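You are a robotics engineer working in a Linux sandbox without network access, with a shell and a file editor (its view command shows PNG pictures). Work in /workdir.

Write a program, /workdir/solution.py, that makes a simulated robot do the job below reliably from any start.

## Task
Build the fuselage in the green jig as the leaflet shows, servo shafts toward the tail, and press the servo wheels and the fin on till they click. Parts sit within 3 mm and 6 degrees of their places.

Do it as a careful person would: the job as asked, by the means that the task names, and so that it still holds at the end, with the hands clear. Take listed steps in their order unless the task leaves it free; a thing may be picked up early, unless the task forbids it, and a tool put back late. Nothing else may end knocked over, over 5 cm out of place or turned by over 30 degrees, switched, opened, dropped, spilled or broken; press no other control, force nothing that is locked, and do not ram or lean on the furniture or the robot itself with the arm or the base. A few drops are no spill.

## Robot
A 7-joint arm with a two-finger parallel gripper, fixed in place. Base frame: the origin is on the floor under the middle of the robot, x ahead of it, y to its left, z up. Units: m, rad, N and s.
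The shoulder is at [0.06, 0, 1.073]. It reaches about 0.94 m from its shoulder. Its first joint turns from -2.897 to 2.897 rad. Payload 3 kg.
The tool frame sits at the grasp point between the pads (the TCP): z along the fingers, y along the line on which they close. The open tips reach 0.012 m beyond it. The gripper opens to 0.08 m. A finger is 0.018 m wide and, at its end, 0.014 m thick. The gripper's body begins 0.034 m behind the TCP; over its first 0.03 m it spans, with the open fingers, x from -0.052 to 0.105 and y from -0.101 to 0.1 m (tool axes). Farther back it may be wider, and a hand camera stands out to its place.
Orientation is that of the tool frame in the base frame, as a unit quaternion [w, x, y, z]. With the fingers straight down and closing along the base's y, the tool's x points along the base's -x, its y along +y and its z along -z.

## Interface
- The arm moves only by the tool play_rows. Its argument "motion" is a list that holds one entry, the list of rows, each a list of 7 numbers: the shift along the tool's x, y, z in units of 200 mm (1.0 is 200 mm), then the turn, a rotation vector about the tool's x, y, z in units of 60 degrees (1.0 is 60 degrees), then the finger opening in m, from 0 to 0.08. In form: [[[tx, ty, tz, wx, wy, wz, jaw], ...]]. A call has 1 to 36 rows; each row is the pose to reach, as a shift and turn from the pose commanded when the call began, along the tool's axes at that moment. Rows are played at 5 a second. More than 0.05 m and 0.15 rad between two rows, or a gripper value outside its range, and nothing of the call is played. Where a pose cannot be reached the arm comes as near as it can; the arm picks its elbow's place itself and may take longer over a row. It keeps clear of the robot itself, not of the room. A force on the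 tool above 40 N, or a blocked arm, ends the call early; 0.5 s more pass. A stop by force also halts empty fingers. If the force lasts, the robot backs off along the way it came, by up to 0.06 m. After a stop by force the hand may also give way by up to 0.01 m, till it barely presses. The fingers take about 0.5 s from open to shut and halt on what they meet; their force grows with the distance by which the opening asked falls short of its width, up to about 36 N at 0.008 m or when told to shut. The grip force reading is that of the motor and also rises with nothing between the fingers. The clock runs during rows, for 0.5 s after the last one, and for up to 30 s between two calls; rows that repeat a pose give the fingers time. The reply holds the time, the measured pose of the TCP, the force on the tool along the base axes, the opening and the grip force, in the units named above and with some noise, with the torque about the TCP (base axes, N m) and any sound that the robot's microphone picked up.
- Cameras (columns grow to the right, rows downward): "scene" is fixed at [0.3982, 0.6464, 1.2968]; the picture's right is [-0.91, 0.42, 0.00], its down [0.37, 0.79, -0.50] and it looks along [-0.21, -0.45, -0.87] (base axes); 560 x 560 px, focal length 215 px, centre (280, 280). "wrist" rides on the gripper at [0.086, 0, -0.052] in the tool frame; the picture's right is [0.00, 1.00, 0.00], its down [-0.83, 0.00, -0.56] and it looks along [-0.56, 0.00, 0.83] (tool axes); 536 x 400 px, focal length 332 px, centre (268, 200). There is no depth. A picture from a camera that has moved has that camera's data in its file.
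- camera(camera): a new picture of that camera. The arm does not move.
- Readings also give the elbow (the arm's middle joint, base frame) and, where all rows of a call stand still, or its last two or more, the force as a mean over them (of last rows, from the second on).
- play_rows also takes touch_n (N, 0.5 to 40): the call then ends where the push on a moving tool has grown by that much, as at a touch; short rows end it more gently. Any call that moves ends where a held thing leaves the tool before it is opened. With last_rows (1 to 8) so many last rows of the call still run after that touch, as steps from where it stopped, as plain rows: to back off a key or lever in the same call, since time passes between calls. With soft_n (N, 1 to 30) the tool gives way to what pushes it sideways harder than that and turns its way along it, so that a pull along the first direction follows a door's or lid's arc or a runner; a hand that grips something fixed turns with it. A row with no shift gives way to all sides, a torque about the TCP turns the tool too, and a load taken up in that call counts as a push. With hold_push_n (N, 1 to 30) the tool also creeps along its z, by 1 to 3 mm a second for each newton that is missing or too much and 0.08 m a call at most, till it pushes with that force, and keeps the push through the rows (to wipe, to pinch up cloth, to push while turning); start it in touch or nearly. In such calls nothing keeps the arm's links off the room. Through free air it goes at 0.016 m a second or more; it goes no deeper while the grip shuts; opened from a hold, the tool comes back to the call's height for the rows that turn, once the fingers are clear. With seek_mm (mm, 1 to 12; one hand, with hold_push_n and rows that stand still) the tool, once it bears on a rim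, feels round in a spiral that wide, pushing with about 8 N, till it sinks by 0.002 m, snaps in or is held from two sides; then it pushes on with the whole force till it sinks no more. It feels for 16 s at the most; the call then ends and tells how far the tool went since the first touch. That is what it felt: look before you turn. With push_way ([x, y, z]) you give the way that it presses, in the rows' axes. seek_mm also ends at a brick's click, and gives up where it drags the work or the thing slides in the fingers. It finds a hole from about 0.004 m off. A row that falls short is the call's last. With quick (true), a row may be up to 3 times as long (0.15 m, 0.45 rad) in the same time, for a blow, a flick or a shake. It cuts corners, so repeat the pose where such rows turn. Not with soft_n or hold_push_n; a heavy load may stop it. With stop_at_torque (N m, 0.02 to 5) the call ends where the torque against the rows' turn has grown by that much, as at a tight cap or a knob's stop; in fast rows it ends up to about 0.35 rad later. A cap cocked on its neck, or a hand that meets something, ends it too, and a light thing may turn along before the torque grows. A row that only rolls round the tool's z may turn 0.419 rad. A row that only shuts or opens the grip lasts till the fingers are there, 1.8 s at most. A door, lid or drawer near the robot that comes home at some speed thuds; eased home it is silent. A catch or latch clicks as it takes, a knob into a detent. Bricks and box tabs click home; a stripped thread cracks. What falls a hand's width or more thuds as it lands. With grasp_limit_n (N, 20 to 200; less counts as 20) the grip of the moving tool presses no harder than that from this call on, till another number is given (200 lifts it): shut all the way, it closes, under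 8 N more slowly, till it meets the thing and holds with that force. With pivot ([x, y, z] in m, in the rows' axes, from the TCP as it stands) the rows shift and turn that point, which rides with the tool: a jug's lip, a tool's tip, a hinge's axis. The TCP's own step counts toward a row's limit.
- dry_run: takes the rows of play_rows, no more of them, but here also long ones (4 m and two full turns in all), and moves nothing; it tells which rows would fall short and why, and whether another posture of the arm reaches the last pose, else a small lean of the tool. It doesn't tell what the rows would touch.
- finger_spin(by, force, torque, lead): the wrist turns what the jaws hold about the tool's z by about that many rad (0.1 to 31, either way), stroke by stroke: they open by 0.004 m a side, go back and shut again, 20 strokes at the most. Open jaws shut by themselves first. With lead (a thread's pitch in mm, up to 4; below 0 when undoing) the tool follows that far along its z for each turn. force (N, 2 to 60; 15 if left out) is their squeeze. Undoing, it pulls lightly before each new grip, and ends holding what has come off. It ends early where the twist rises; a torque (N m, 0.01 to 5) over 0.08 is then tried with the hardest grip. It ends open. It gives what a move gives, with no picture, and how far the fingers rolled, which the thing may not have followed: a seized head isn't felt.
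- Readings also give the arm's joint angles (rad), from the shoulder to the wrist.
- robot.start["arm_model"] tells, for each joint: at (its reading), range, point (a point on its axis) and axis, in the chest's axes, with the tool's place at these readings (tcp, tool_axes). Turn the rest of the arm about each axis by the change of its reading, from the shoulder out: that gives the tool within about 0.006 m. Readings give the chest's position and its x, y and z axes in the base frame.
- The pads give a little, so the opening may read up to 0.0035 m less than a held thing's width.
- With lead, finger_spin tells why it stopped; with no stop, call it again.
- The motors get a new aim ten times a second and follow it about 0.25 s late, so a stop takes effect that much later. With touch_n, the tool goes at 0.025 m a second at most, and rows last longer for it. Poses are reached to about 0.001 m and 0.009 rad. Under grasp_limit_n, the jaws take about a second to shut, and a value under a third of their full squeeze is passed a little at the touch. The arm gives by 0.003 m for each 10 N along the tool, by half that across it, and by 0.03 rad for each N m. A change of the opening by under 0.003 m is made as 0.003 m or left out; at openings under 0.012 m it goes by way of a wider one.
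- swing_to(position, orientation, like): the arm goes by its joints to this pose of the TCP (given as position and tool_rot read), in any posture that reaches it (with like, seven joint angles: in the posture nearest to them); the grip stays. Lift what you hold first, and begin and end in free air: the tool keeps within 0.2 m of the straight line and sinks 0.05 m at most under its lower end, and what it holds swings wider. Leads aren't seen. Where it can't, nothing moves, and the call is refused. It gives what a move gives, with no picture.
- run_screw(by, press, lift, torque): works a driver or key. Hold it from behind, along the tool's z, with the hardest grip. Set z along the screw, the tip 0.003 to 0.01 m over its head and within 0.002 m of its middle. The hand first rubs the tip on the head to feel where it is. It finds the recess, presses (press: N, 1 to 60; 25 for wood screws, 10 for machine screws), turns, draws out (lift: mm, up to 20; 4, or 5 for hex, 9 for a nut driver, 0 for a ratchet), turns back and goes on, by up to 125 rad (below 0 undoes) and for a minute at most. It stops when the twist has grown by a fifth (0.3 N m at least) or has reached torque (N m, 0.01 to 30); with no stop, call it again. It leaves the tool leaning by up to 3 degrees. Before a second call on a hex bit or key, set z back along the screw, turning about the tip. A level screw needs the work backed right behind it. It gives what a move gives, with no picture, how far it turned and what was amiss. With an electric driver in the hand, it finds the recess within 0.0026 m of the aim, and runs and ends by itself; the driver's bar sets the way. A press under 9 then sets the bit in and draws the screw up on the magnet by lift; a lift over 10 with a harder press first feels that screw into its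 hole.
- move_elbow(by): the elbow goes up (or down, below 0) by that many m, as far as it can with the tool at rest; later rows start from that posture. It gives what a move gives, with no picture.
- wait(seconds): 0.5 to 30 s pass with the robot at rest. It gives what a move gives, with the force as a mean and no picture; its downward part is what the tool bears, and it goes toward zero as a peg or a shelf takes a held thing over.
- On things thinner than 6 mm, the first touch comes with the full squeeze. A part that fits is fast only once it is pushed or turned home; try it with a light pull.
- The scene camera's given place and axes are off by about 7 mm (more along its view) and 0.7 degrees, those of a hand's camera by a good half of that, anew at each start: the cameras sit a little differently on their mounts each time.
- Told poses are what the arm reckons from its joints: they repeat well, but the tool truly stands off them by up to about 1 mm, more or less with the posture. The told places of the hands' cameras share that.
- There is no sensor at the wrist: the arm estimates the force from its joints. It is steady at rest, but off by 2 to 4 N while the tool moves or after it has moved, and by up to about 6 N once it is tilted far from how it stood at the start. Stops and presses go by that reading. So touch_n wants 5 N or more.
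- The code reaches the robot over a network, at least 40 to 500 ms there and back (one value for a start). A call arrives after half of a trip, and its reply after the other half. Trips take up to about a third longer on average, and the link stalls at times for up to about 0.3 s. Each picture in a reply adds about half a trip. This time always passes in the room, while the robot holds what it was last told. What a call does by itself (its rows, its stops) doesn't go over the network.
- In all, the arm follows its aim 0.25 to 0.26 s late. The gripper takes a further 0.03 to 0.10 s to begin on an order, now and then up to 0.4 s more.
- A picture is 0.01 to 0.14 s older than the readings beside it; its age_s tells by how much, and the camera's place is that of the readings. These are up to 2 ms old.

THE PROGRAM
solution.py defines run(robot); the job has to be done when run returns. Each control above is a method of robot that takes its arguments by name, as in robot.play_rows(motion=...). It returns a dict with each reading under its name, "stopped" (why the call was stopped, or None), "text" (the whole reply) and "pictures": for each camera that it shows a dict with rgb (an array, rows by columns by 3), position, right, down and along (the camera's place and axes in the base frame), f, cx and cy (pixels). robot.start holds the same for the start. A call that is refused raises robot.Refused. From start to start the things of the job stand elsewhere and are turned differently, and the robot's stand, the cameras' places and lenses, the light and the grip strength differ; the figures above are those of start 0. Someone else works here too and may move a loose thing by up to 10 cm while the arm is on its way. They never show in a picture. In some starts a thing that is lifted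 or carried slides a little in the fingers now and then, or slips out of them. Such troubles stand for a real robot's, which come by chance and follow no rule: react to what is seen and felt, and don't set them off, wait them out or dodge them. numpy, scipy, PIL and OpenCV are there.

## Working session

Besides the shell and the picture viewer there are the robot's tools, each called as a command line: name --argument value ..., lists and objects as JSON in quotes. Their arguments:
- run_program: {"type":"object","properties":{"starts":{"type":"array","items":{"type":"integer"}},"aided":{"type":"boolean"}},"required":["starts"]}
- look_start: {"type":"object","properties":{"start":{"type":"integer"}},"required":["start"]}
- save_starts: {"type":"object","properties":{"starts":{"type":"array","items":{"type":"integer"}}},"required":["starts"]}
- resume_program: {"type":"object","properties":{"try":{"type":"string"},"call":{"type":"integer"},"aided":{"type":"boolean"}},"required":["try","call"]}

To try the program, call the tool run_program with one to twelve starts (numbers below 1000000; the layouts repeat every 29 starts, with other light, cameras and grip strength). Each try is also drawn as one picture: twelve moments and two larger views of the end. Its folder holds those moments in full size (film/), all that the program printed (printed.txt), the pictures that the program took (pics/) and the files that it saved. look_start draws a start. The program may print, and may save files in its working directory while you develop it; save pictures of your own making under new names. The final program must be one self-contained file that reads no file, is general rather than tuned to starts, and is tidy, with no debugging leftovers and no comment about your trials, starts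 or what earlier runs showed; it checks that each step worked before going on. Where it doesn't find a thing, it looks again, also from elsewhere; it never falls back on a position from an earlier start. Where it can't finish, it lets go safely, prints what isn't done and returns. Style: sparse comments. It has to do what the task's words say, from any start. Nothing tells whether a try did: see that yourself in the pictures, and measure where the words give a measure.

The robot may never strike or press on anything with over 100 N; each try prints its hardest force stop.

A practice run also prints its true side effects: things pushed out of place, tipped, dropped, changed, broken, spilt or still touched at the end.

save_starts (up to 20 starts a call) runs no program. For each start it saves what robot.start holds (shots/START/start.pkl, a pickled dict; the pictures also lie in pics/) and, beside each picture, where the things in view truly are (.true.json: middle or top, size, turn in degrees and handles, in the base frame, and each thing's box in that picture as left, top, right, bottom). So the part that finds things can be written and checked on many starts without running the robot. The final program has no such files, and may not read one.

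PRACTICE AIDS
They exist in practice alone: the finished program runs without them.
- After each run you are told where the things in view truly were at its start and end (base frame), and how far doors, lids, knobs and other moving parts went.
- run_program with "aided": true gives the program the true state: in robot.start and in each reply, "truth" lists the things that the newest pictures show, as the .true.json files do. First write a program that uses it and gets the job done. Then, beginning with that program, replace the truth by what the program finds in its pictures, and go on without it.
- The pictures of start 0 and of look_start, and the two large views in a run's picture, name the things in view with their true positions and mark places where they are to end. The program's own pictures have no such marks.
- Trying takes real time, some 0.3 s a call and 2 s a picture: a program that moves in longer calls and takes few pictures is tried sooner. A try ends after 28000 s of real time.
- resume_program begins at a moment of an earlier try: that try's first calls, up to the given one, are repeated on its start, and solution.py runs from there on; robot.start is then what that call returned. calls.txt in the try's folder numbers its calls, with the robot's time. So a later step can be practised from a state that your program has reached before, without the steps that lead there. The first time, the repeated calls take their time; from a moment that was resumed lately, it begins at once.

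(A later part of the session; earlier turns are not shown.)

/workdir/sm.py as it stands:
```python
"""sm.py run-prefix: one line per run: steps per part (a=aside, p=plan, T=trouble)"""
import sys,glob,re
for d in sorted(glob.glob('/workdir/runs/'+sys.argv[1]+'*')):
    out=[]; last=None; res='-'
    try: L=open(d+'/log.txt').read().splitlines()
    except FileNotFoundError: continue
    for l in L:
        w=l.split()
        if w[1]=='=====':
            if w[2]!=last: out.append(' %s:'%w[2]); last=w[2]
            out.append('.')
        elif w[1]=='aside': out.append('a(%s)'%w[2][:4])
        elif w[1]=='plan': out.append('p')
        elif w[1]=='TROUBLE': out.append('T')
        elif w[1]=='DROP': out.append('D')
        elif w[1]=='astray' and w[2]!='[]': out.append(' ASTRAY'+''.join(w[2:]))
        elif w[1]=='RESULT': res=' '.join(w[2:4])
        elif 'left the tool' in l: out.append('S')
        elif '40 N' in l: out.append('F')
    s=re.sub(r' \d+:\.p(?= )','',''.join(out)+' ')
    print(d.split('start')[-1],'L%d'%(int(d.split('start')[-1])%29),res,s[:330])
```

run_program --starts '[123,124,125,126,127,128,129,130,131,132,133,134]' --aided true

```text
start 123: the program ran to its end; ended at 1604 s after 839 calls; force stops 0; side effects: tail boom is still touched; picture: runs/031_start123/film.png
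truly, at the start (base frame, m): forked former middle [0.292, 0.641, 0.781], turned 45.0 degrees; firewall middle [0.371, 0.562, 0.772], turned 45.0 degrees; low former middle [0.45, 0.483, 0.768], turned 45.0 degrees; window former middle [0.529, 0.404, 0.781], turned 45.0 degrees; nose hatch middle [0.624, 0.342, 0.754], turned -45.0 degrees; wing dowel middle [0.433, 0.182, 0.759], turned 45.0 degrees; wing dowel middle [0.461, 0.21, 0.759], turned 45.0 degrees; fuselage side middle [0.171, 0.334, 0.779], turned -45.0 degrees; fuselage side middle [0.203, 0.366, 0.779], turned -45.0 degrees; tail boom middle [0.225, 0.502, 0.77], turned -60.0 degrees; tailplane middle [0.388, 0.106, 0.754], turned 43.0 degrees; micro servo middle [0.502, 0.137, 0.756], turned -129.0 degrees; micro servo middle [0.469, -0.011, 0.756], turned -103.0 degrees; small battery middle [0.653, 0.06, 0.76], turned -159.0 degrees; receiver middle [0.818, 0.383, 0.761], turned -40.0 degrees; servo plate middle [0.569, 0.221, 0.757], turned 129.0 degrees
truly, at the end (base frame, m): low former middle [0.419, 0.366, 0.769], turned 135.0 degrees; window former middle [0.292, 0.493, 0.782], turned 135.0 degrees; nose hatch middle [0.199, 0.398, 0.76], turned 14.0 degrees; wing dowel middle [0.433, 0.182, 0.759], turned 45.0 degrees; wing dowel middle [0.461, 0.21, 0.759], turned 45.0 degrees; fuselage side middle [0.302, 0.439, 0.789], turned -45.0 degrees; fuselage side middle [0.346, 0.483, 0.789], turned -45.0 degrees; tail boom middle [0.462, 0.323, 0.79], turned -45.0 degrees; tailplane middle [0.388, 0.106, 0.754], turned 43.0 degrees; micro servo middle [0.502, 0.137, 0.756], turned -129.0 degrees; micro servo middle [0.469, -0.011, 0.756], turned -103.0 degrees; servo plate middle [0.569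, 0.221, 0.757], turned 129.0 degrees; tail fin middle [0.737, 0.211, 0.785], turned -45.0 degrees; fuselage leaflet middle [0.602, 0.64, 0.873], turned -43.0 degrees
ool got
Setback: the hand is caught: stopped in row 1: the force on the tool changed by as much as was asked; the commanded pose now lies on the row's line, as far along as the tool got
Setback: the hand is caught: stopped in row 1: the force on the tool changed by as much as was asked; the commanded pose now lies on the row's line, as far along as the tool got
Setback: the hand is caught: stopped in row 1: the force on the tool changed by as much as was asked; the commanded pose now lies on the row's line, as far along as the tool got
Setback: the hand is caught: stopped in row 1: the force on the tool changed by as much as was asked; the commanded pose now lies on the row's line, as far along as the tool got
Setback: the hand is caught: stopped in row 1: the force on the tool changed by as much as was asked; the commanded pose now lies on the row's line, as far along as the tool got
Setback: the hand is caught: stopped in row 1: the force on the tool changed by as much as was asked; the commanded pose now lies on the row's line, as far along as the tool got
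Setback: the hand is caught: stopped in row 1: the force on the tool changed by as much as was asked; the commanded pose now lies on the row's line, as far along as the tool got
Setback: the hand is caught: stopped in row 1: the force on the tool changed by as much as was asked; the commanded pose now lies on the row's line, as far along as the tool got
Setback: the hand is caught: stopped in row 1: the force on the tool changed by as much as was asked; the commanded pose now lies on the row's line, as far along as the tool got
Setback: the hand is caught: stopped in row 1: the force on the tool changed by as much as was asked; the commanded pose now lies on the row's line, as far along as the tool got
Setback: the hand is caught: stopped in row 1: the force on the tool changed by as much as was asked; the commanded pose now lies on the row's line, as far along as the tool got
Setback: the hand is caught: stopped in row 1: the force on the tool changed by as much as was asked; the commanded pose now lies on the row's line, as far along as the tool got
Setback: the hand is caught: stopped in row 1: the force on the tool changed by as much as was asked; the commanded pose now lies on the row's line, as far along as the tool got
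Setback: the hand is caught: stopped in row 1: the force on the tool changed by as much as was asked; the commanded pose now lies on the row's line, as far along as the tool got

start 124: the program ran to its end; ended at 3186 s after 1780 calls; force stops 0; side effects: none; picture: runs/031_start124/film.png
truly, at the start (base frame, m): forked former middle [0.292, 0.783, 0.781], turned 45.0 degrees; firewall middle [0.371, 0.704, 0.772], turned 45.0 degrees; low former middle [0.45, 0.624, 0.768], turned 45.0 degrees; window former middle [0.53, 0.545, 0.781], turned 45.0 degrees; nose hatch middle [0.639, 0.462, 0.754], turned -59.0 degrees; wing dowel middle [0.433, 0.323, 0.759], turned 45.0 degrees; wing dowel middle [0.461, 0.351, 0.759], turned 45.0 degrees; fuselage side middle [0.171, 0.475, 0.779], turned -45.0 degrees; fuselage side middle [0.203, 0.507, 0.779], turned -45.0 degrees; tail boom middle [0.24, 0.547, 0.772], turned -45.0 degrees; tailplane middle [0.393, 0.261, 0.754], turned 43.0 degrees; micro servo middle [0.639, 0.34, 0.76], turned 167.0 degrees; micro servo middle [0.595, 0.096, 0.746], turned 63.0 degrees; small battery middle [0.779, 0.504, 0.756], turned 31.0 degrees; receiver middle [0.631, 0.224, 0.765], turned 42.0 degrees; servo plate middle [0.585, 0.284, 0.745], turned 88.0 degrees
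truly, at the end (base frame, m): forked former middle [0.356, 0.571, 0.782], turned -45.0 degrees; firewall middle [0.228, 0.698, 0.773], turned -45.0 degrees; low former middle [0.419, 0.507, 0.769], turned 135.0 degrees; window former middle [0.292, 0.634, 0.782], turned 135.0 degrees; nose hatch middle [0.167, 0.47, 0.754], turned 45.0 degrees; wing dowel middle [0.387, 0.44, 0.754], turned 147.0 degrees; wing dowel middle [0.224, 0.631, 0.796], turned 131.0 degrees; fuselage side middle [0.237, 0.605, 0.774], turned -49.0 degrees; fuselage side middle [0.346, 0.624, 0.789], turned -45.0 degrees; tail boom middle [0.462, 0.464, 0.79], turned -45.0 degrees; tailplane middle [0.418, 0.287, 0.757], turned 137.0 degrees; micro servo middle [0.364, 0.449, 0.748], turned -91.0 degrees; micro servo middle [0.346, 0.485, 0.756], turned -50.0 degrees; small battery middle [0.26, 0.666, 0.775], turned -45.0 degrees; receiver middle [0.324, 0.603, 0.78], turned -45.0 degrees; servo plate middle [0.36, 0.497, 0.759], turned 132.0 degrees
Setback: the servo plate slipped out of the fingers
Setback: the servo slipped out of the fingers
Setback: the servo wheel slipped out of the fingers
Setback: the servo wheel slipped out of the fingers
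Setback: the servo wheel cannot be gripped
Setback: the servo wheel cannot be gripped
Setback: the servo wheel cannot be gripped
Setback: the dowel slipped out of the fingers
Setback: the dowel met something on its way
Setback: the dowel met something on its way
Setback: the dowel met something on its way
Setback: the dowel met something on its way
Setback: the dowel cannot be gripped
Setback: the dowel cannot be gripped
Setback: the dowel slipped out of the fingers
Setback: the dowel cannot be gripped
Setback: the dowel cannot be gripped
Setback: the dowel cannot be gripped
Setback: the hatch slipped out of the fingers
Setback: the fingers met something by the hatch
Setback: the hatch does not go in
Setback: the hatch has moved
Setback: the tailplane slipped out of the fingers
Setback: the tailplane cannot be gripped
Setback: the tailplane cannot be gripped
Setback: the tailplane cannot be gripped
Setback: the fin slipped out of the fingers

start 125: the program ran to its end; ended at 2311 s after 1462 calls; force stops 0; side effects: none; picture: runs/031_start125/film.png
truly, at the start (base frame, m): forked former middle [0.61, 0.397, 0.781], turned 0.0 degrees; firewall middle [0.61, 0.285, 0.772], turned 0.0 degrees; low former middle [0.61, 0.173, 0.768], turned 0.0 degrees; window former middle [0.61, 0.061, 0.781], turned 0.0 degrees; nose hatch middle [0.728, -0.183, 0.754], turned 147.0 degrees; wing dowel middle [0.385, -0.028, 0.759], turned 0.0 degrees; wing dowel middle [0.425, -0.028, 0.759], turned 0.0 degrees; fuselage side middle [0.279, 0.238, 0.773], turned -86.0 degrees; fuselage side middle [0.329, 0.297, 0.777], turned -86.0 degrees; tail boom middle [0.663, 0.342, 0.754], turned -99.0 degrees; tailplane middle [0.32, -0.028, 0.754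], turned 0.0 degrees; micro servo middle [0.293, -0.218, 0.756], turned -172.0 degrees; micro servo middle [0.281, -0.26, 0.756], turned 34.0 degrees; small battery middle [0.44, -0.143, 0.759], turned 110.0 degrees; receiver middle [0.491, -0.22, 0.765], turned 65.0 degrees; servo plate middle [0.304, -0.095, 0.757], turned 144.0 degrees
truly, at the end (base frame, m): forked former middle [0.505, 0.202, 0.782], turned -90.0 degrees; low former middle [0.505, 0.112, 0.769], turned -90.0 degrees; window former middle [0.505, 0.292, 0.782], turned 90.0 degrees; nose hatch middle [0.507, 0.342, 0.809], turned -90.0 degrees; wing dowel middle [0.506, 0.219, 0.812], turned -90.0 degrees; wing dowel middle [0.508, 0.275, 0.812], turned 90.0 degrees; fuselage side middle [0.537, 0.247, 0.789], turned -90.0 degrees; fuselage side middle [0.474, 0.247, 0.789], turned -90.0 degrees; tail boom middle [0.505, 0.052, 0.79], turned -90.0 degrees; tailplane middle [0.505, -0.083, 0.793], turned -90.0 degrees; micro servo middle [0.524, 0.157, 0.802], turned -90.0 degrees; servo plate middle [0.507, 0.157, 0.801], turned -90.0 degrees; servo wheel middle [0.443, -0.023, 0.747], turned -11.0 degrees; tail fin middle [0.504, -0.087, 0.836], turned -90.0 degrees; fuselage leaflet middle [0.83, 0.12, 0.873], turned -89.0 degrees
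Setback: the servo plate slipped out of the fingers
Setback: the servo wheel slipped out of the fingers
Setback: the servo wheel cannot be gripped
Setback: the servo wheel cannot be gripped
Setback: the servo wheel cannot be gripped
Setback: the servo wheel slipped out of the fingers
Setback: the dowel slipped out of the fingers
Setback: the dowel slipped out of the fingers
Setback: the hatch slipped out of the fingers
Setback: the tailplane slipped out of the fingers
Setback: the fin slipped out of the fingers

start 126: the program ran to its end; ended at 2884 s after 1756 calls; force stops 0; side effects: none; picture: runs/031_start126/film.png
truly, at the start (base frame, m): forked former middle [0.71, 0.297, 0.781], turned 0.0 degrees; firewall middle [0.71, 0.185, 0.772], turned 0.0 degrees; low former middle [0.71, 0.073, 0.768], turned 0.0 degrees; window former middle [0.71, -0.039, 0.781], turned 0.0 degrees; nose hatch middle [0.764, -0.141, 0.754], turned -174.0 degrees; wing dowel middle [0.485, -0.128, 0.759], turned 0.0 degrees; wing dowel middle [0.524, -0.128, 0.759], turned 0.0 degrees; fuselage side middle [0.374, 0.165, 0.773], turned -90.0 degrees; fuselage side middle [0.452, 0.165, 0.779], turned -90.0 degrees; tail boom middle [0.574, 0.262, 0.771], turned -114.0 degrees; tailplane middle [0.41, -0.109, 0.754], turned 3.0 degrees; micro servo middle [0.4, -0.326, 0.746], turned -71.0 degrees; micro servo middle [0.392, -0.24, 0.756], turned 18.0 degrees; small battery middle [0.565, -0.328, 0.76], turned -91.0 degrees; receiver middle [0.821, -0.281, 0.761], turned 76.0 degrees; servo plate middle [0.648, -0.341, 0.755], turned -119.0 degrees
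truly, at the end (base frame, m): forked former middle [0.605, 0.102, 0.782], turned -90.0 degrees; low former middle [0.605, 0.012, 0.769], turned 90.0 degrees; window former middle [0.605, 0.192, 0.782], turned -90.0 degrees; nose hatch middle [0.605, 0.241, 0.809], turned -90.0 degrees; fuselage side middle [0.636, 0.147, 0.789], turned -90.0 degrees; fuselage side middle [0.574, 0.147, 0.789], turned -90.0 degrees; tail boom middle [0.605, -0.049, 0.79], turned -90.0 degrees; tailplane middle [0.605, -0.184, 0.793], turned -90.0 degrees; servo plate middle [0.606, 0.056, 0.8], turned -90.0 degrees; servo wheel middle [0.528, -0.285, 0.748], turned -179.0 degrees; tail fin middle [0.605, -0.188, 0.836], turned -90.0 degrees
Setback: the servo plate slipped out of the fingers
Setback: the servo plate slipped out of the fingers
Setback: the servo slipped out of the fingers
Setback: the servo wheel slipped out of the fingers
Setback: the servo wheel cannot be gripped
Setback: the servo wheel cannot be gripped
Setback: the servo wheel cannot be gripped
Setback: the servo wheel slipped out of the fingers
Setback: the dowel slipped out of the fingers
Setback: the dowel slipped out of the fingers
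Setback: the hatch slipped out of the fingers
Setback: the tailplane slipped out of the fingers
Setback: the fin slipped out of the fingers

start 127: the program ran to its end; ended at 2780 s after 1702 calls; force stops 1, the hardest at 40 N; side effects: none; picture: runs/031_start127/film.png
truly, at the start (base frame, m): forked former middle [0.221, 0.783, 0.781], turned 45.0 degrees; firewall middle [0.301, 0.704, 0.772], turned 45.0 degrees; low former middle [0.38, 0.624, 0.768], turned 45.0 degrees; window former middle [0.459, 0.545, 0.781], turned 45.0 degrees; nose hatch middle [0.714, 0.573, 0.754], turned 4.0 degrees; wing dowel middle [0.362, 0.323, 0.759], turned 45.0 degrees; wing dowel middle [0.391, 0.351, 0.759], turned 45.0 degrees; fuselage side middle [0.1, 0.475, 0.779], turned -45.0 degrees; fuselage side middle [0.132, 0.507, 0.779], turned -45.0 degrees; tail boom middle [0.171, 0.624, 0.77], turned 127.0 degrees; tailplane middle [0.296, 0.28, 0.754], turned 41.0 degrees; micro servo middle [0.437, 0.118, 0.756], turned -88.0 degrees; small battery middle [0.497, 0.308, 0.756], turned -142.0 degrees; receiver middle [0.421, 0.256, 0.748], turned 80.0 degrees; servo plate middle [0.627, 0.287, 0.755], turned -80.0 degrees; servo wheel middle [0.519, 0.247, 0.748], turned -58.0 degrees
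truly, at the end (base frame, m): forked former middle [0.284, 0.571, 0.782], turned 135.0 degrees; low former middle [0.348, 0.507, 0.769], turned -45.0 degrees; window former middle [0.221, 0.634, 0.782], turned 135.0 degrees; nose hatch middle [0.186, 0.67, 0.809], turned -45.0 degrees; wing dowel middle [0.271, 0.582, 0.812], turned 135.0 degrees; wing dowel middle [0.233, 0.623, 0.812], turned 135.0 degrees; fuselage side middle [0.231, 0.581, 0.789], turned -45.0 degrees; fuselage side middle [0.275, 0.625, 0.789], turned -45.0 degrees; tail boom middle [0.39, 0.465, 0.79], turned -45.0 degrees; tailplane middle [0.486, 0.369, 0.793], turned -45.0 degrees; receiver middle [0.254, 0.603, 0.78], turned 135.0 degrees; servo plate middle [0.316, 0.54, 0.801], turned -45.0 degrees; servo wheel middle [0.333, 0.548, 0.819], turned -58.0 degrees; servo wheel middle [0.308, 0.524, 0.819], turned -157.0 degrees; tail fin middle [0.489, 0.366, 0.836], turned -45.0 degrees
truly, parts that move: vice jaw slides from 0 (shut) to 80 (open) mm: 0 at the start, 0 to 0 on the way, 0 at the end; vice handle turns from 0 (shut) to 7200 (open) degrees: 0 at the start, 0 to 0 on the way, 0 at the end
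Setback: the boom slipped out of the fingers
Setback: the servo wheel slipped out of the fingers
Setback: the servo wheel slipped out of the fingers
Setback: the servo wheel cannot be gripped
Setback: the servo wheel does not go in
Setback: the dowel slipped out of the fingers
Setback: the dowel cannot be gripped
Setback: the dowel slipped out of the fingers
Setback: the hatch slipped out of the fingers
Setback: the tailplane slipped out of the fingers
Setback: the fin slipped out of the fingers

start 128: the program ran to its end; ended at 2384 s after 1453 calls; force stops 0; side effects: none; picture: runs/031_start128/film.png
truly, at the start (base frame, m): forked former middle [0.327, 0.606, 0.781], turned 45.0 degrees; firewall middle [0.407, 0.527, 0.772], turned 45.0 degrees; low former middle [0.486, 0.448, 0.768], turned 45.0 degrees; window former middle [0.565, 0.368, 0.781], turned 45.0 degrees; nose hatch middle [0.739, 0.363, 0.754], turned -19.0 degrees; wing dowel middle [0.468, 0.146, 0.759], turned 45.0 degrees; wing dowel middle [0.497, 0.174, 0.759], turned 45.0 degrees; fuselage side middle [0.192, 0.283, 0.776], turned -49.0 degrees; fuselage side middle [0.238, 0.33, 0.779], turned -45.0 degrees; tail boom middle [0.276, 0.371, 0.772], turned -45.0 degrees; tailplane middle [0.394, 0.1, 0.754], turned 42.0 degrees; micro servo middle [0.485, 0.0, 0.756], turned 19.0 degrees; micro servo middle [0.756, 0.081, 0.76], turned -132.0 degrees; small battery middle [0.652, 0.055, 0.76], turned -48.0 degrees; receiver middle [0.653, 0.333, 0.761], turned 150.0 degrees; servo plate middle [0.71, 0.128, 0.755], turned 50.0 degrees
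truly, at the end (base frame, m): low former middle [0.454, 0.33, 0.769], turned -45.0 degrees; window former middle [0.327, 0.458, 0.782], turned -45.0 degrees; nose hatch middle [0.292, 0.493, 0.809], turned -45.0 degrees; fuselage side middle [0.381, 0.448, 0.789], turned -45.0 degrees; fuselage side middle [0.337, 0.404, 0.789], turned -45.0 degrees; tail boom middle [0.496, 0.288, 0.79], turned -45.0 degrees; tailplane middle [0.592, 0.193, 0.793], turned -45.0 degrees; servo plate middle [0.422, 0.362, 0.8], turned 135.0 degrees; servo wheel middle [0.494, 0.286, 0.76], turned 11.0 degrees; tail fin middle [0.595, 0.19, 0.836], turned -45.0 degrees; fuselage leaflet middle [0.548, 0.58, 0.873], turned -44.0 degrees
Setback: the boom slipped out of the fingers
Setback: the servo wheel slipped out of the fingers
Setback: the servo wheel slipped out of the fingers
Setback: the servo wheel cannot be gripped
Setback: the servo wheel cannot be gripped
Setback: the servo wheel cannot be gripped
Setback: the dowel slipped out of the fingers
Setback: the dowel slipped out of the fingers
Setback: the hatch slipped out of the fingers
Setback: the tailplane slipped out of the fingers
Setback: the fin slipped out of the fingers

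start 129: the program ran to its end; ended at 3841 s after 1861 calls; force stops 0; side effects: none; picture: runs/031_start129/film.png
truly, at the start (base frame, m): forked former middle [0.66, 0.297, 0.781], turned 0.0 degrees; firewall middle [0.66, 0.185, 0.772], turned 0.0 degrees; low former middle [0.66, 0.073, 0.768], turned 0.0 degrees; window former middle [0.66, -0.039, 0.781], turned 0.0 degrees; nose hatch middle [0.734, -0.188, 0.754], turned -59.0 degrees; wing dowel middle [0.435, -0.128, 0.759], turned 0.0 degrees; wing dowel middle [0.475, -0.128, 0.759], turned 0.0 degrees; fuselage side middle [0.357, 0.165, 0.779], turned -90.0 degrees; fuselage side middle [0.394, 0.164, 0.779], turned -95.0 degrees; tail boom middle [0.524, 0.26, 0.771], turned 75.0 degrees; tailplane middle [0.365, -0.111, 0.754], turned 1.0 degrees; micro servo middle [0.352, -0.263, 0.756], turned 30.0 degrees; micro servo middle [0.436, -0.213, 0.756], turned 171.0 degrees; small battery middle [0.699, -0.039, 0.756], turned 71.0 degrees; receiver middle [0.457, -0.399, 0.761], turned -108.0 degrees; servo plate middle [0.584, -0.26, 0.745], turned 4.0 degrees
truly, at the end (base frame, m): forked former middle [0.555, 0.102, 0.782], turned -90.0 degrees; low former middle [0.555, 0.012, 0.769], turned 90.0 degrees; window former middle [0.555, 0.192, 0.782], turned -90.0 degrees; nose hatch middle [0.556, 0.243, 0.809], turned -90.0 degrees; fuselage side middle [0.524, 0.147, 0.789], turned -90.0 degrees; fuselage side middle [0.586, 0.148, 0.789], turned -90.0 degrees; tail boom middle [0.555, -0.048, 0.79], turned -90.0 degrees; tailplane middle [0.554, -0.183, 0.793], turned -90.0 degrees; servo plate middle [0.555, 0.058, 0.8], turned -90.0 degrees; servo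 wheel middle [0.532, -0.015, 0.761], turned -36.0 degrees; tail fin middle [0.554, -0.187, 0.836], turned -90.0 degrees; fuselage leaflet middle [0.837, 0.13, 0.873], turned -91.0 degrees
Setback: the boom slipped out of the fingers
Setback: the servo plate slipped out of the fingers
Setback: the servo slipped out of the fingers
Setback: the servo wheel slipped out of the fingers
Setback: the servo wheel cannot be gripped
Setback: the servo wheel cannot be gripped
Setback: the servo wheel cannot be gripped
Setback: the servo wheel slipped out of the fingers
Setback: the servo wheel was not found
Setback: the tailplane cannot be gripped
Setback: the servo wheel was not found
Setback: the dowel slipped out of the fingers
Setback: the dowel slipped out of the fingers
Setback: the hatch slipped out of the fingers
Setback: the tailplane slipped out of the fingers
Setback: the fin slipped out of the fingers

start 130: the program ran to its end; ended at 2709 s after 1678 calls; force stops 0; side effects: none; picture: runs/031_start130/film.png
truly, at the start (base frame, m): forked former middle [0.327, 0.677, 0.781], turned 45.0 degrees; firewall middle [0.407, 0.598, 0.772], turned 45.0 degrees; low former middle [0.486, 0.518, 0.768], turned 45.0 degrees; window former middle [0.565, 0.439, 0.781], turned 45.0 degrees; nose hatch middle [0.689, 0.336, 0.754], turned -61.0 degrees; wing dowel middle [0.468, 0.217, 0.759], turned 45.0 degrees; wing dowel middle [0.497, 0.245, 0.759], turned 45.0 degrees; fuselage side middle [0.22, 0.319, 0.773], turned -41.0 degrees; fuselage side middle [0.261, 0.416, 0.777], turned -40.0 degrees; tail boom middle [0.349, 0.466, 0.773], turned 133.0 degrees; tailplane middle [0.422, 0.15, 0.754], turned 49.0 degrees; micro servo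 middle [0.678, 0.239, 0.76], turned 77.0 degrees; micro servo middle [0.502, 0.045, 0.756], turned 58.0 degrees; small battery middle [0.66, 0.129, 0.76], turned 144.0 degrees; receiver middle [0.548, 0.149, 0.761], turned -124.0 degrees; servo plate middle [0.856, 0.263, 0.744], turned 102.0 degrees
truly, at the end (base frame, m): forked former middle [0.391, 0.465, 0.782], turned -45.0 degrees; low former middle [0.454, 0.401, 0.769], turned 135.0 degrees; window former middle [0.327, 0.529, 0.782], turned 135.0 degrees; nose hatch middle [0.292, 0.564, 0.809], turned -45.0 degrees; fuselage side middle [0.337, 0.475, 0.789], turned -45.0 degrees; fuselage side middle [0.381, 0.519, 0.789], turned -45.0 degrees; tail boom middle [0.497, 0.359, 0.79], turned -45.0 degrees; tailplane middle [0.592, 0.263, 0.793], turned -45.0 degrees; servo plate middle [0.423, 0.433, 0.8], turned -45.0 degrees; tail fin middle [0.595, 0.261, 0.836], turned -45.0 degrees; fuselage leaflet middle [0.604, 0.677, 0.873], turned -41.0 degrees
Setback: the boom slipped out of the fingers
Setback: the servo plate slipped out of the fingers
Setback: the servo slipped out of the fingers
Setback: the servo wheel slipped out of the fingers
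Setback: the servo wheel slipped out of the fingers
Setback: the dowel slipped out of the fingers
Setback: the dowel slipped out of the fingers
Setback: the hatch slipped out of the fingers
Setback: the hatch cannot be gripped
Setback: the tailplane slipped out of the fingers

start 131: the program ran to its end; ended at 2714 s after 1397 calls; force stops 0; side effects: none; picture: runs/031_start131/film.png
truly, at the start (base frame, m): forked former middle [0.292, 0.641, 0.781], turned 45.0 degrees; firewall middle [0.371, 0.562, 0.772], turned 45.0 degrees; low former middle [0.45, 0.483, 0.768], turned 45.0 degrees; window former middle [0.53, 0.404, 0.781], turned 45.0 degrees; nose hatch middle [0.699, 0.365, 0.754], turned -131.0 degrees; wing dowel middle [0.433, 0.181, 0.759], turned 45.0 degrees; wing dowel middle [0.461, 0.21, 0.759], turned 45.0 degrees; fuselage side middle [0.119, 0.414, 0.777], turned -47.0 degrees; fuselage side middle [0.246, 0.356, 0.777], turned -44.0 degrees; tail boom middle [0.173, 0.517, 0.754], turned 136.0 degrees; tailplane middle [0.395, 0.125, 0.754], turned 41.0 degrees; micro servo middle [0.493, 0.124, 0.756], turned 39.0 degrees; micro servo middle [0.67, 0.036, 0.756], turned -160.0 degrees; small battery middle [0.707, 0.131, 0.76], turned -147.0 degrees; receiver middle [0.609, 0.323, 0.761], turned 24.0 degrees; servo plate middle [0.855, 0.318, 0.741], turned 163.0 degrees
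truly, at the end (base frame, m): low former middle [0.419, 0.366, 0.769], turned 135.0 degrees; window former middle [0.292, 0.493, 0.782], turned -45.0 degrees; nose hatch middle [0.257, 0.528, 0.809], turned -45.0 degrees; fuselage side middle [0.302, 0.439, 0.789], turned -45.0 degrees; fuselage side middle [0.346, 0.483, 0.789], turned -45.0 degrees; tail boom middle [0.461, 0.324, 0.79], turned -45.0 degrees; tailplane middle [0.556, 0.228, 0.793], turned -45.0 degrees; servo plate middle [0.388, 0.398, 0.8], turned 135.0 degrees; servo wheel middle [0.475, 0.223, 0.748], turned -36.0 degrees; tail fin middle [0.559, 0.225, 0.836], turned -45.0 degrees; fuselage leaflet middle [0.556, 0.612, 0.873], turned -56.0 degrees
Setback: the servo wheel has moved
Setback: the servo wheel slipped out of the fingers
Setback: the servo wheel cannot be gripped
Setback: the servo wheel cannot be gripped
Setback: the servo wheel slipped out of the fingers
Setback: the dowel slipped out of the fingers
Setback: the dowel slipped out of the fingers
Setback: the hatch slipped out of the fingers
Setback: the tailplane slipped out of the fingers
Setback: the fin slipped out of the fingers

start 132: the program ran to its end; ended at 2801 s after 1418 calls; force stops 0; side effects: none; picture: runs/031_start132/film.png
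truly, at the start (base frame, m): forked former middle [0.292, 0.783, 0.781], turned 45.0 degrees; firewall middle [0.371, 0.704, 0.772], turned 45.0 degrees; low former middle [0.45, 0.625, 0.768], turned 45.0 degrees; window former middle [0.529, 0.545, 0.781], turned 45.0 degrees; nose hatch middle [0.624, 0.462, 0.754], turned 123.0 degrees; wing dowel middle [0.433, 0.323, 0.759], turned 45.0 degrees; wing dowel middle [0.461, 0.351, 0.759], turned 45.0 degrees; fuselage side middle [0.157, 0.462, 0.776], turned -43.0 degrees; fuselage side middle [0.203, 0.507, 0.779], turned -45.0 degrees; tail boom middle [0.203, 0.676, 0.769], turned 100.0 degrees; tailplane middle [0.383, 0.246, 0.754], turned 45.0 degrees; micro servo middle [0.631, 0.367, 0.746], turned 45.0 degrees; micro servo middle [0.469, 0.135, 0.756], turned -36.0 degrees; small battery middle [0.344, 0.395, 0.756], turned 45.0 degrees; receiver middle [0.798, 0.316, 0.764], turned -78.0 degrees; servo plate middle [0.694, 0.265, 0.752], turned 168.0 degrees
truly, at the end (base frame, m): forked former middle [0.355, 0.57, 0.782], turned -45.0 degrees; low former middle [0.419, 0.507, 0.769], turned -45.0 degrees; window former middle [0.292, 0.634, 0.782], turned -45.0 degrees; nose hatch middle [0.256, 0.669, 0.809], turned -45.0 degrees; wing dowel middle [0.343, 0.582, 0.812], turned 135.0 degrees; wing dowel middle [0.468, 0.345, 0.759], turned -136.0 degrees; fuselage side middle [0.302, 0.58, 0.789], turned -45.0 degrees; fuselage side middle [0.346, 0.624, 0.789], turned -45.0 degrees; tail boom middle [0.461, 0.465, 0.79], turned -45.0 degrees; tailplane middle [0.528, 0.297, 0.756], turned -69.0 degrees; micro servo middle [0.431, 0.398, 0.751], turned 127.0 degrees; micro servo middle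 [0.4, 0.551, 0.802], turned -45.0 degrees; receiver middle [0.323, 0.603, 0.78], turned 135.0 degrees; servo plate middle [0.388, 0.539, 0.8], turned 135.0 degrees; servo wheel middle [0.616, 0.222, 0.748], turned -54.0 degrees; servo wheel middle [0.575, 0.203, 0.748], turned -26.0 degrees
Setback: the boom slipped out of the fingers
Setback: the servo slipped out of the fingers
Setback: the servo slipped out of the fingers
Setback: the servo cannot be gripped
Setback: the servo cannot be gripped
Setback: the servo cannot be gripped
Setback: the dowel slipped out of the fingers
Setback: the dowel cannot be gripped
Setback: the dowel cannot be gripped
Setback: the dowel cannot be gripped
Setback: the dowel slipped out of the fingers
Setback: the hatch slipped out of the fingers
Setback: the tailplane slipped out of the fingers
Setback: the tailplane cannot be gripped
Setback: the tailplane cannot be gripped
Setback: the tailplane cannot be gripped
Setback: the fin slipped out of the fingers

start 133: the program ran to its end; ended at 2772 s after 1457 calls; force stops 2, the hardest at 40 N; side effects: none; picture: runs/031_start133/film.png
truly, at the start (base frame, m): forked former middle [0.571, -0.292, 0.781], turned -45.0 degrees; firewall middle [0.491, -0.371, 0.772], turned -45.0 degrees; low former middle [0.412, -0.45, 0.768], turned -45.0 degrees; window former middle [0.333, -0.53, 0.781], turned -45.0 degrees; nose hatch middle [0.202, -0.823, 0.754], turned -115.0 degrees; wing dowel middle [0.111, -0.433, 0.759], turned -45.0 degrees; wing dowel middle [0.139, -0.461, 0.759], turned -45.0 degrees; fuselage side middle [0.251, -0.162, 0.777], turned -135.0 degrees; fuselage side middle [0.278, -0.196, 0.777], turned -135.0 degrees; tail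 boom middle [0.373, -0.225, 0.764], turned 26.0 degrees; tailplane middle [0.065, -0.387, 0.754], turned -45.0 degrees; micro servo middle [0.029, -0.494, 0.746], turned -68.0 degrees; micro servo middle [0.016, -0.644, 0.76], turned -26.0 degrees; small battery middle [0.068, -0.545, 0.759], turned 43.0 degrees; receiver middle [-0.044, -0.465, 0.748], turned 50.0 degrees; servo plate middle [0.107, -0.623, 0.749], turned 106.0 degrees
truly, at the end (base frame, m): wing dowel middle [0.13, -0.45, 0.747], turned -47.0 degrees; tail boom middle [0.253, -0.461, 0.79], turned -135.0 degrees; tailplane middle [0.157, -0.556, 0.793], turned -135.0 degrees; tail fin middle [0.155, -0.559, 0.836], turned -135.0 degrees; fuselage leaflet middle [0.45, -0.612, 0.873], turned -140.0 degrees
Setback: the servo plate slipped out of the fingers
Setback: the servo slipped out of the fingers
Setback: the servo wheel slipped out of the fingers
Setback: the servo wheel cannot be gripped
Setback: the servo wheel cannot be gripped
Setback: the servo wheel cannot be gripped
Setback: the servo wheel slipped out of the fingers
Setback: the dowel slipped out of the fingers
Setback: the dowel cannot be gripped
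Setback: the dowel cannot be gripped
Setback: the dowel cannot be gripped
Setback: the dowel cannot be gripped
Setback: the dowel cannot be gripped
Setback: the dowel cannot be gripped
Setback: the dowel slipped out of the fingers
Setback: the dowel cannot be gripped
Setback: the dowel cannot be gripped
Setback: the hatch slipped out of the fingers
Setback: the tailplane slipped out of the fingers
Setback: the fin slipped out of the fingers

start 134: the program ran to its end; ended at 5282 s after 2870 calls; force stops 0; side effects: none; picture: runs/031_start134/film.png
truly, at the start (base frame, m): forked former middle [0.61, 0.347, 0.781], turned 0.0 degrees; firewall middle [0.61, 0.235, 0.772], turned 0.0 degrees; low former middle [0.61, 0.123, 0.768], turned 0.0 degrees; window former middle [0.61, 0.011, 0.781], turned 0.0 degrees; nose hatch middle [0.616, -0.131, 0.754], turned -125.0 degrees; wing dowel middle [0.385, -0.078, 0.759], turned 0.0 degrees; wing dowel middle [0.425, -0.078, 0.759], turned 0.0 degrees; fuselage side middle [0.307, 0.215, 0.779], turned -90.0 degrees; fuselage side middle [0.352, 0.215, 0.779], turned -90.0 degrees; tail boom middle [0.407, 0.217, 0.772], turned -90.0 degrees; tailplane middle [0.314, -0.091, 0.754], turned 0.0 degrees; micro servo middle [0.41, -0.354, 0.746], turned 38.0 degrees; micro servo middle [0.535, -0.346, 0.756], turned 156.0 degrees; small battery middle [0.693, 0.084, 0.756], turned 105.0 degrees; receiver middle [0.409, -0.166, 0.761], turned 47.0 degrees; servo plate middle [0.741, -0.24, 0.741], turned 110.0 degrees
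truly, at the end (base frame, m): forked former middle [0.396, 0.178, 0.741], turned -35.0 degrees; firewall middle [0.332, 0.434, 0.768], turned 116.0 degrees; low former middle [0.429, 0.12, 0.766], turned 115.0 degrees; nose hatch middle [0.394, -0.152, 0.754], turned -79.0 degrees; fuselage side middle [0.364, 0.3, 0.793], turned -64.0 degrees; fuselage side middle [0.447, 0.292, 0.766], turned -82.0 degrees; tail boom middle [0.451, 0.067, 0.79], turned -65.0 degrees; tailplane middle [0.514, -0.131, 0.78], turned -84.0 degrees; micro servo middle [0.379, 0.199, 0.756], turned -70.0 degrees; small battery middle [0.502, 0.287, 0.775], turned -90.0 degrees; servo plate middle [0.364, 0.193, 0.744], turned -70.0 degrees; servo wheel middle [0.444, -0.074, 0.747], turned 75.0 degrees; tail fin middle [0.503, -0.136, 0.823], turned -90.0 degrees; fuselage leaflet middle [0.832, 0.162, 0.873], turned -89.0 degrees
Setback: the servo slipped out of the fingers
Setback: the servo wheel slipped out of the fingers
Setback: the servo wheel cannot be gripped
Setback: the servo wheel cannot be gripped
Setback: the servo wheel cannot be gripped
Setback: the servo wheel slipped out of the fingers
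Setback: the dowel slipped out of the fingers
Setback: the dowel does not go in
Setback: the dowel met something on its way
Setback: the dowel met something on its way
Setback: the dowel met something on its way
Setback: the dowel cannot be gripped
Setback: the dowel was not found
Setback: the dowel slipped out of the fingers
Setback: the dowel was not found
Setback: the dowel was not found
Setback: the dowel was not found
Setback: the hatch slipped out of the fingers
Setback: the hatch slipped out of the fingers
Setback: the hatch was not found
Setback: the hatch was not found
Setback: the tailplane has moved
Setback: the tailplane slipped out of the fingers
Setback: the tailplane cannot be gripped
Setback: the tailplane cannot be gripped
Setback: the fin cannot be gripped
Setback: the tailplane cannot be gripped
Setback: the tailplane cannot be gripped
Setback: the tailplane cannot be gripped
```

```bash
cd /workdir; ls; cat DROP; wc -l src/*; python3 sm.py 031 | head -80
```

```text
DROP
__pycache__
ba.py
build.py
dev.py
ed.py
fin.py
hist.py
lay
lg.sh
lib0.py
meas.py
mont.py
pfit.py
pics
runs
shots
show.py
sim.py
sm.py
solution.py
src
src_015
src_020
src_028
src_029
start0
tmp
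top.py
tr.py
(n==0)*(1.0 if i>=12 else 0.45 if i>=8 else 0)
   246 src/a_geometry.py
   120 src/b_models.py
   154 src/c_edges.py
   335 src/c_search.py
   100 src/d_jig.py
   230 src/e_arm.py
   201 src/f_parts.py
   334 src/g_bench.py
   239 src/h_plan.py
   518 src/i_build.py
    88 src/z_dev.py
  2565 total
123 L7 ['servo plate',  0:.a(boom).p 8:.pDT.a(hatc)DT.a(boom).p 9:.pSTTTT.TTTT.TTTT.TTTT 14:.TTTT.TTTT.TTTT.TTTT 15:.TTTT.TTTT.TTTT.TTTT 16:.TTTT.TTTT.TTTT.TTTT 17:.TTTT.TTTT.TTTT.TTTT 18:.TTTT.TTTT.TTTT.TTTT 
124 L8 ['servo wheel',  0:.a(batt).p 9:.pDT.p 11:.a(serv)DT.a(serv).a(serv).p 12:.pDT.p 13:.pDT.T.T.T 14:.pDT.a(dowe).p.a(dowe)TTTT.T.T 15:.pDT.T.T.T 16:.pDT.p.a(hatc)T.a(hatc).pT.pT 17:.pDT.T.T.T 18:.pDT.p 
125 L9 ['servo wheel']  9:.pDT.p 12:.pDT.T.T.T 13:.pDT.p 14:.pDT.a(dowe).p 15:.pDT.a(dowe).p 16:.pDT.p 17:.pDT.p 18:.pDT.p 
126 L10 ['servo wheel']  0:.a(boom).p 9:.pDT.pST.p 11:.a(serv).pST.p 12:.pST.T.T.T 13:.pDT.p 14:.pDT.a(dowe).p 15:.pDT.p 16:.pDT.a(hatc).p 17:.pDT.p 18:.pDT.p 
127 L11 []  0:.a(boom)DT.p 1:.a(rece).p 12:.pDT.p 13:.pDT.T.a(serv)F.a(serv).pT.p 14:.pDT.T.a(dowe).p 15:.pDT.a(dowe).p 16:.a(hatc)DT.a(hatc).p 17:.pDT.p 18:.pDT.p 
128 L12 ['servo wheel']  8:.pDT.p 12:.pDT.p 13:.pDT.T.T.T 14:.pDT.a(dowe).p 15:.pDT.a(dowe).p 16:.pDT.p 17:.pDT.p 18:.pDT.p 
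129 L13 ['servo wheel',  0:.a(boom).p 8:.pDT.a(boom).a(boom).p 9:.pDT.p 11:.pDT.p 12:.pDT.T.T.T 13:.pDT.T.T.T 14:.pDT.a(dowe).p 15:.pDT.a(dowe).p 16:.pDT.p 17:.pDT.p 18:.pDT.p 
130 L14 []  0:.a(boom)DT.a(boom).p 9:.a(serv).pDT.p 11:.pDT.p 12:.pDT.p 13:.pDT.p 14:.pDT.a(dowe).p 15:.pDT.a(dowe).p 16:.pDT.T.a(hatc).a(hatc).a(hatc).p 17:.pDT.p 18:.pD 
131 L15 ['servo wheel']  12:.pT.pDT.T.T 13:.pDT.p 14:.pDT.a(dowe).p 15:.pDT.a(dowe).p 16:.a(hatc)DT.p 17:.pDT.p 18:.pDT.p 
132 L16 ['servo', 'servo  0:.a(boom)DT.a(boom).p 1:.a(rece).p 10:.pDT.p 11:.a(serv)DT.T.T.T 14:.a(dowe)DT.a(dowe).a(dowe).a(dowe).T.T.T 15:.pDT.a(dowe).p 16:.pDT.p 17:.pDT.T.T.T 18:.pDT.a(fin).a(fin).p 
133 L17 ['servo wheel',  1:.a(rece).p 9:.pDT.p 11:.a(serv)FDT.a(serv)F.p 12:.pDT.T.T.T 13:.pDT.a(dowe)DT.T.p 14:.T.T.T.T 15:.T.a(dowe)DT.T.T 16:.a(hatc)DT.p 17:.pDT.p 18:.pDT.p 
134 L18 ['servo wheel',  11:.a(serv).a(serv)DT.a(serv).a(serv).p 12:.pDT.T.T.T 13:.pDT.p 14:.pDT.a(dowe).pTTTT.T.T 15:.pDT.T.T.T 16:.pDT.a(hatc)T.T.T 17:.pT.a(tail)DT.p.T.T 18:.pD.p.p.p.T.T.T.T 
```

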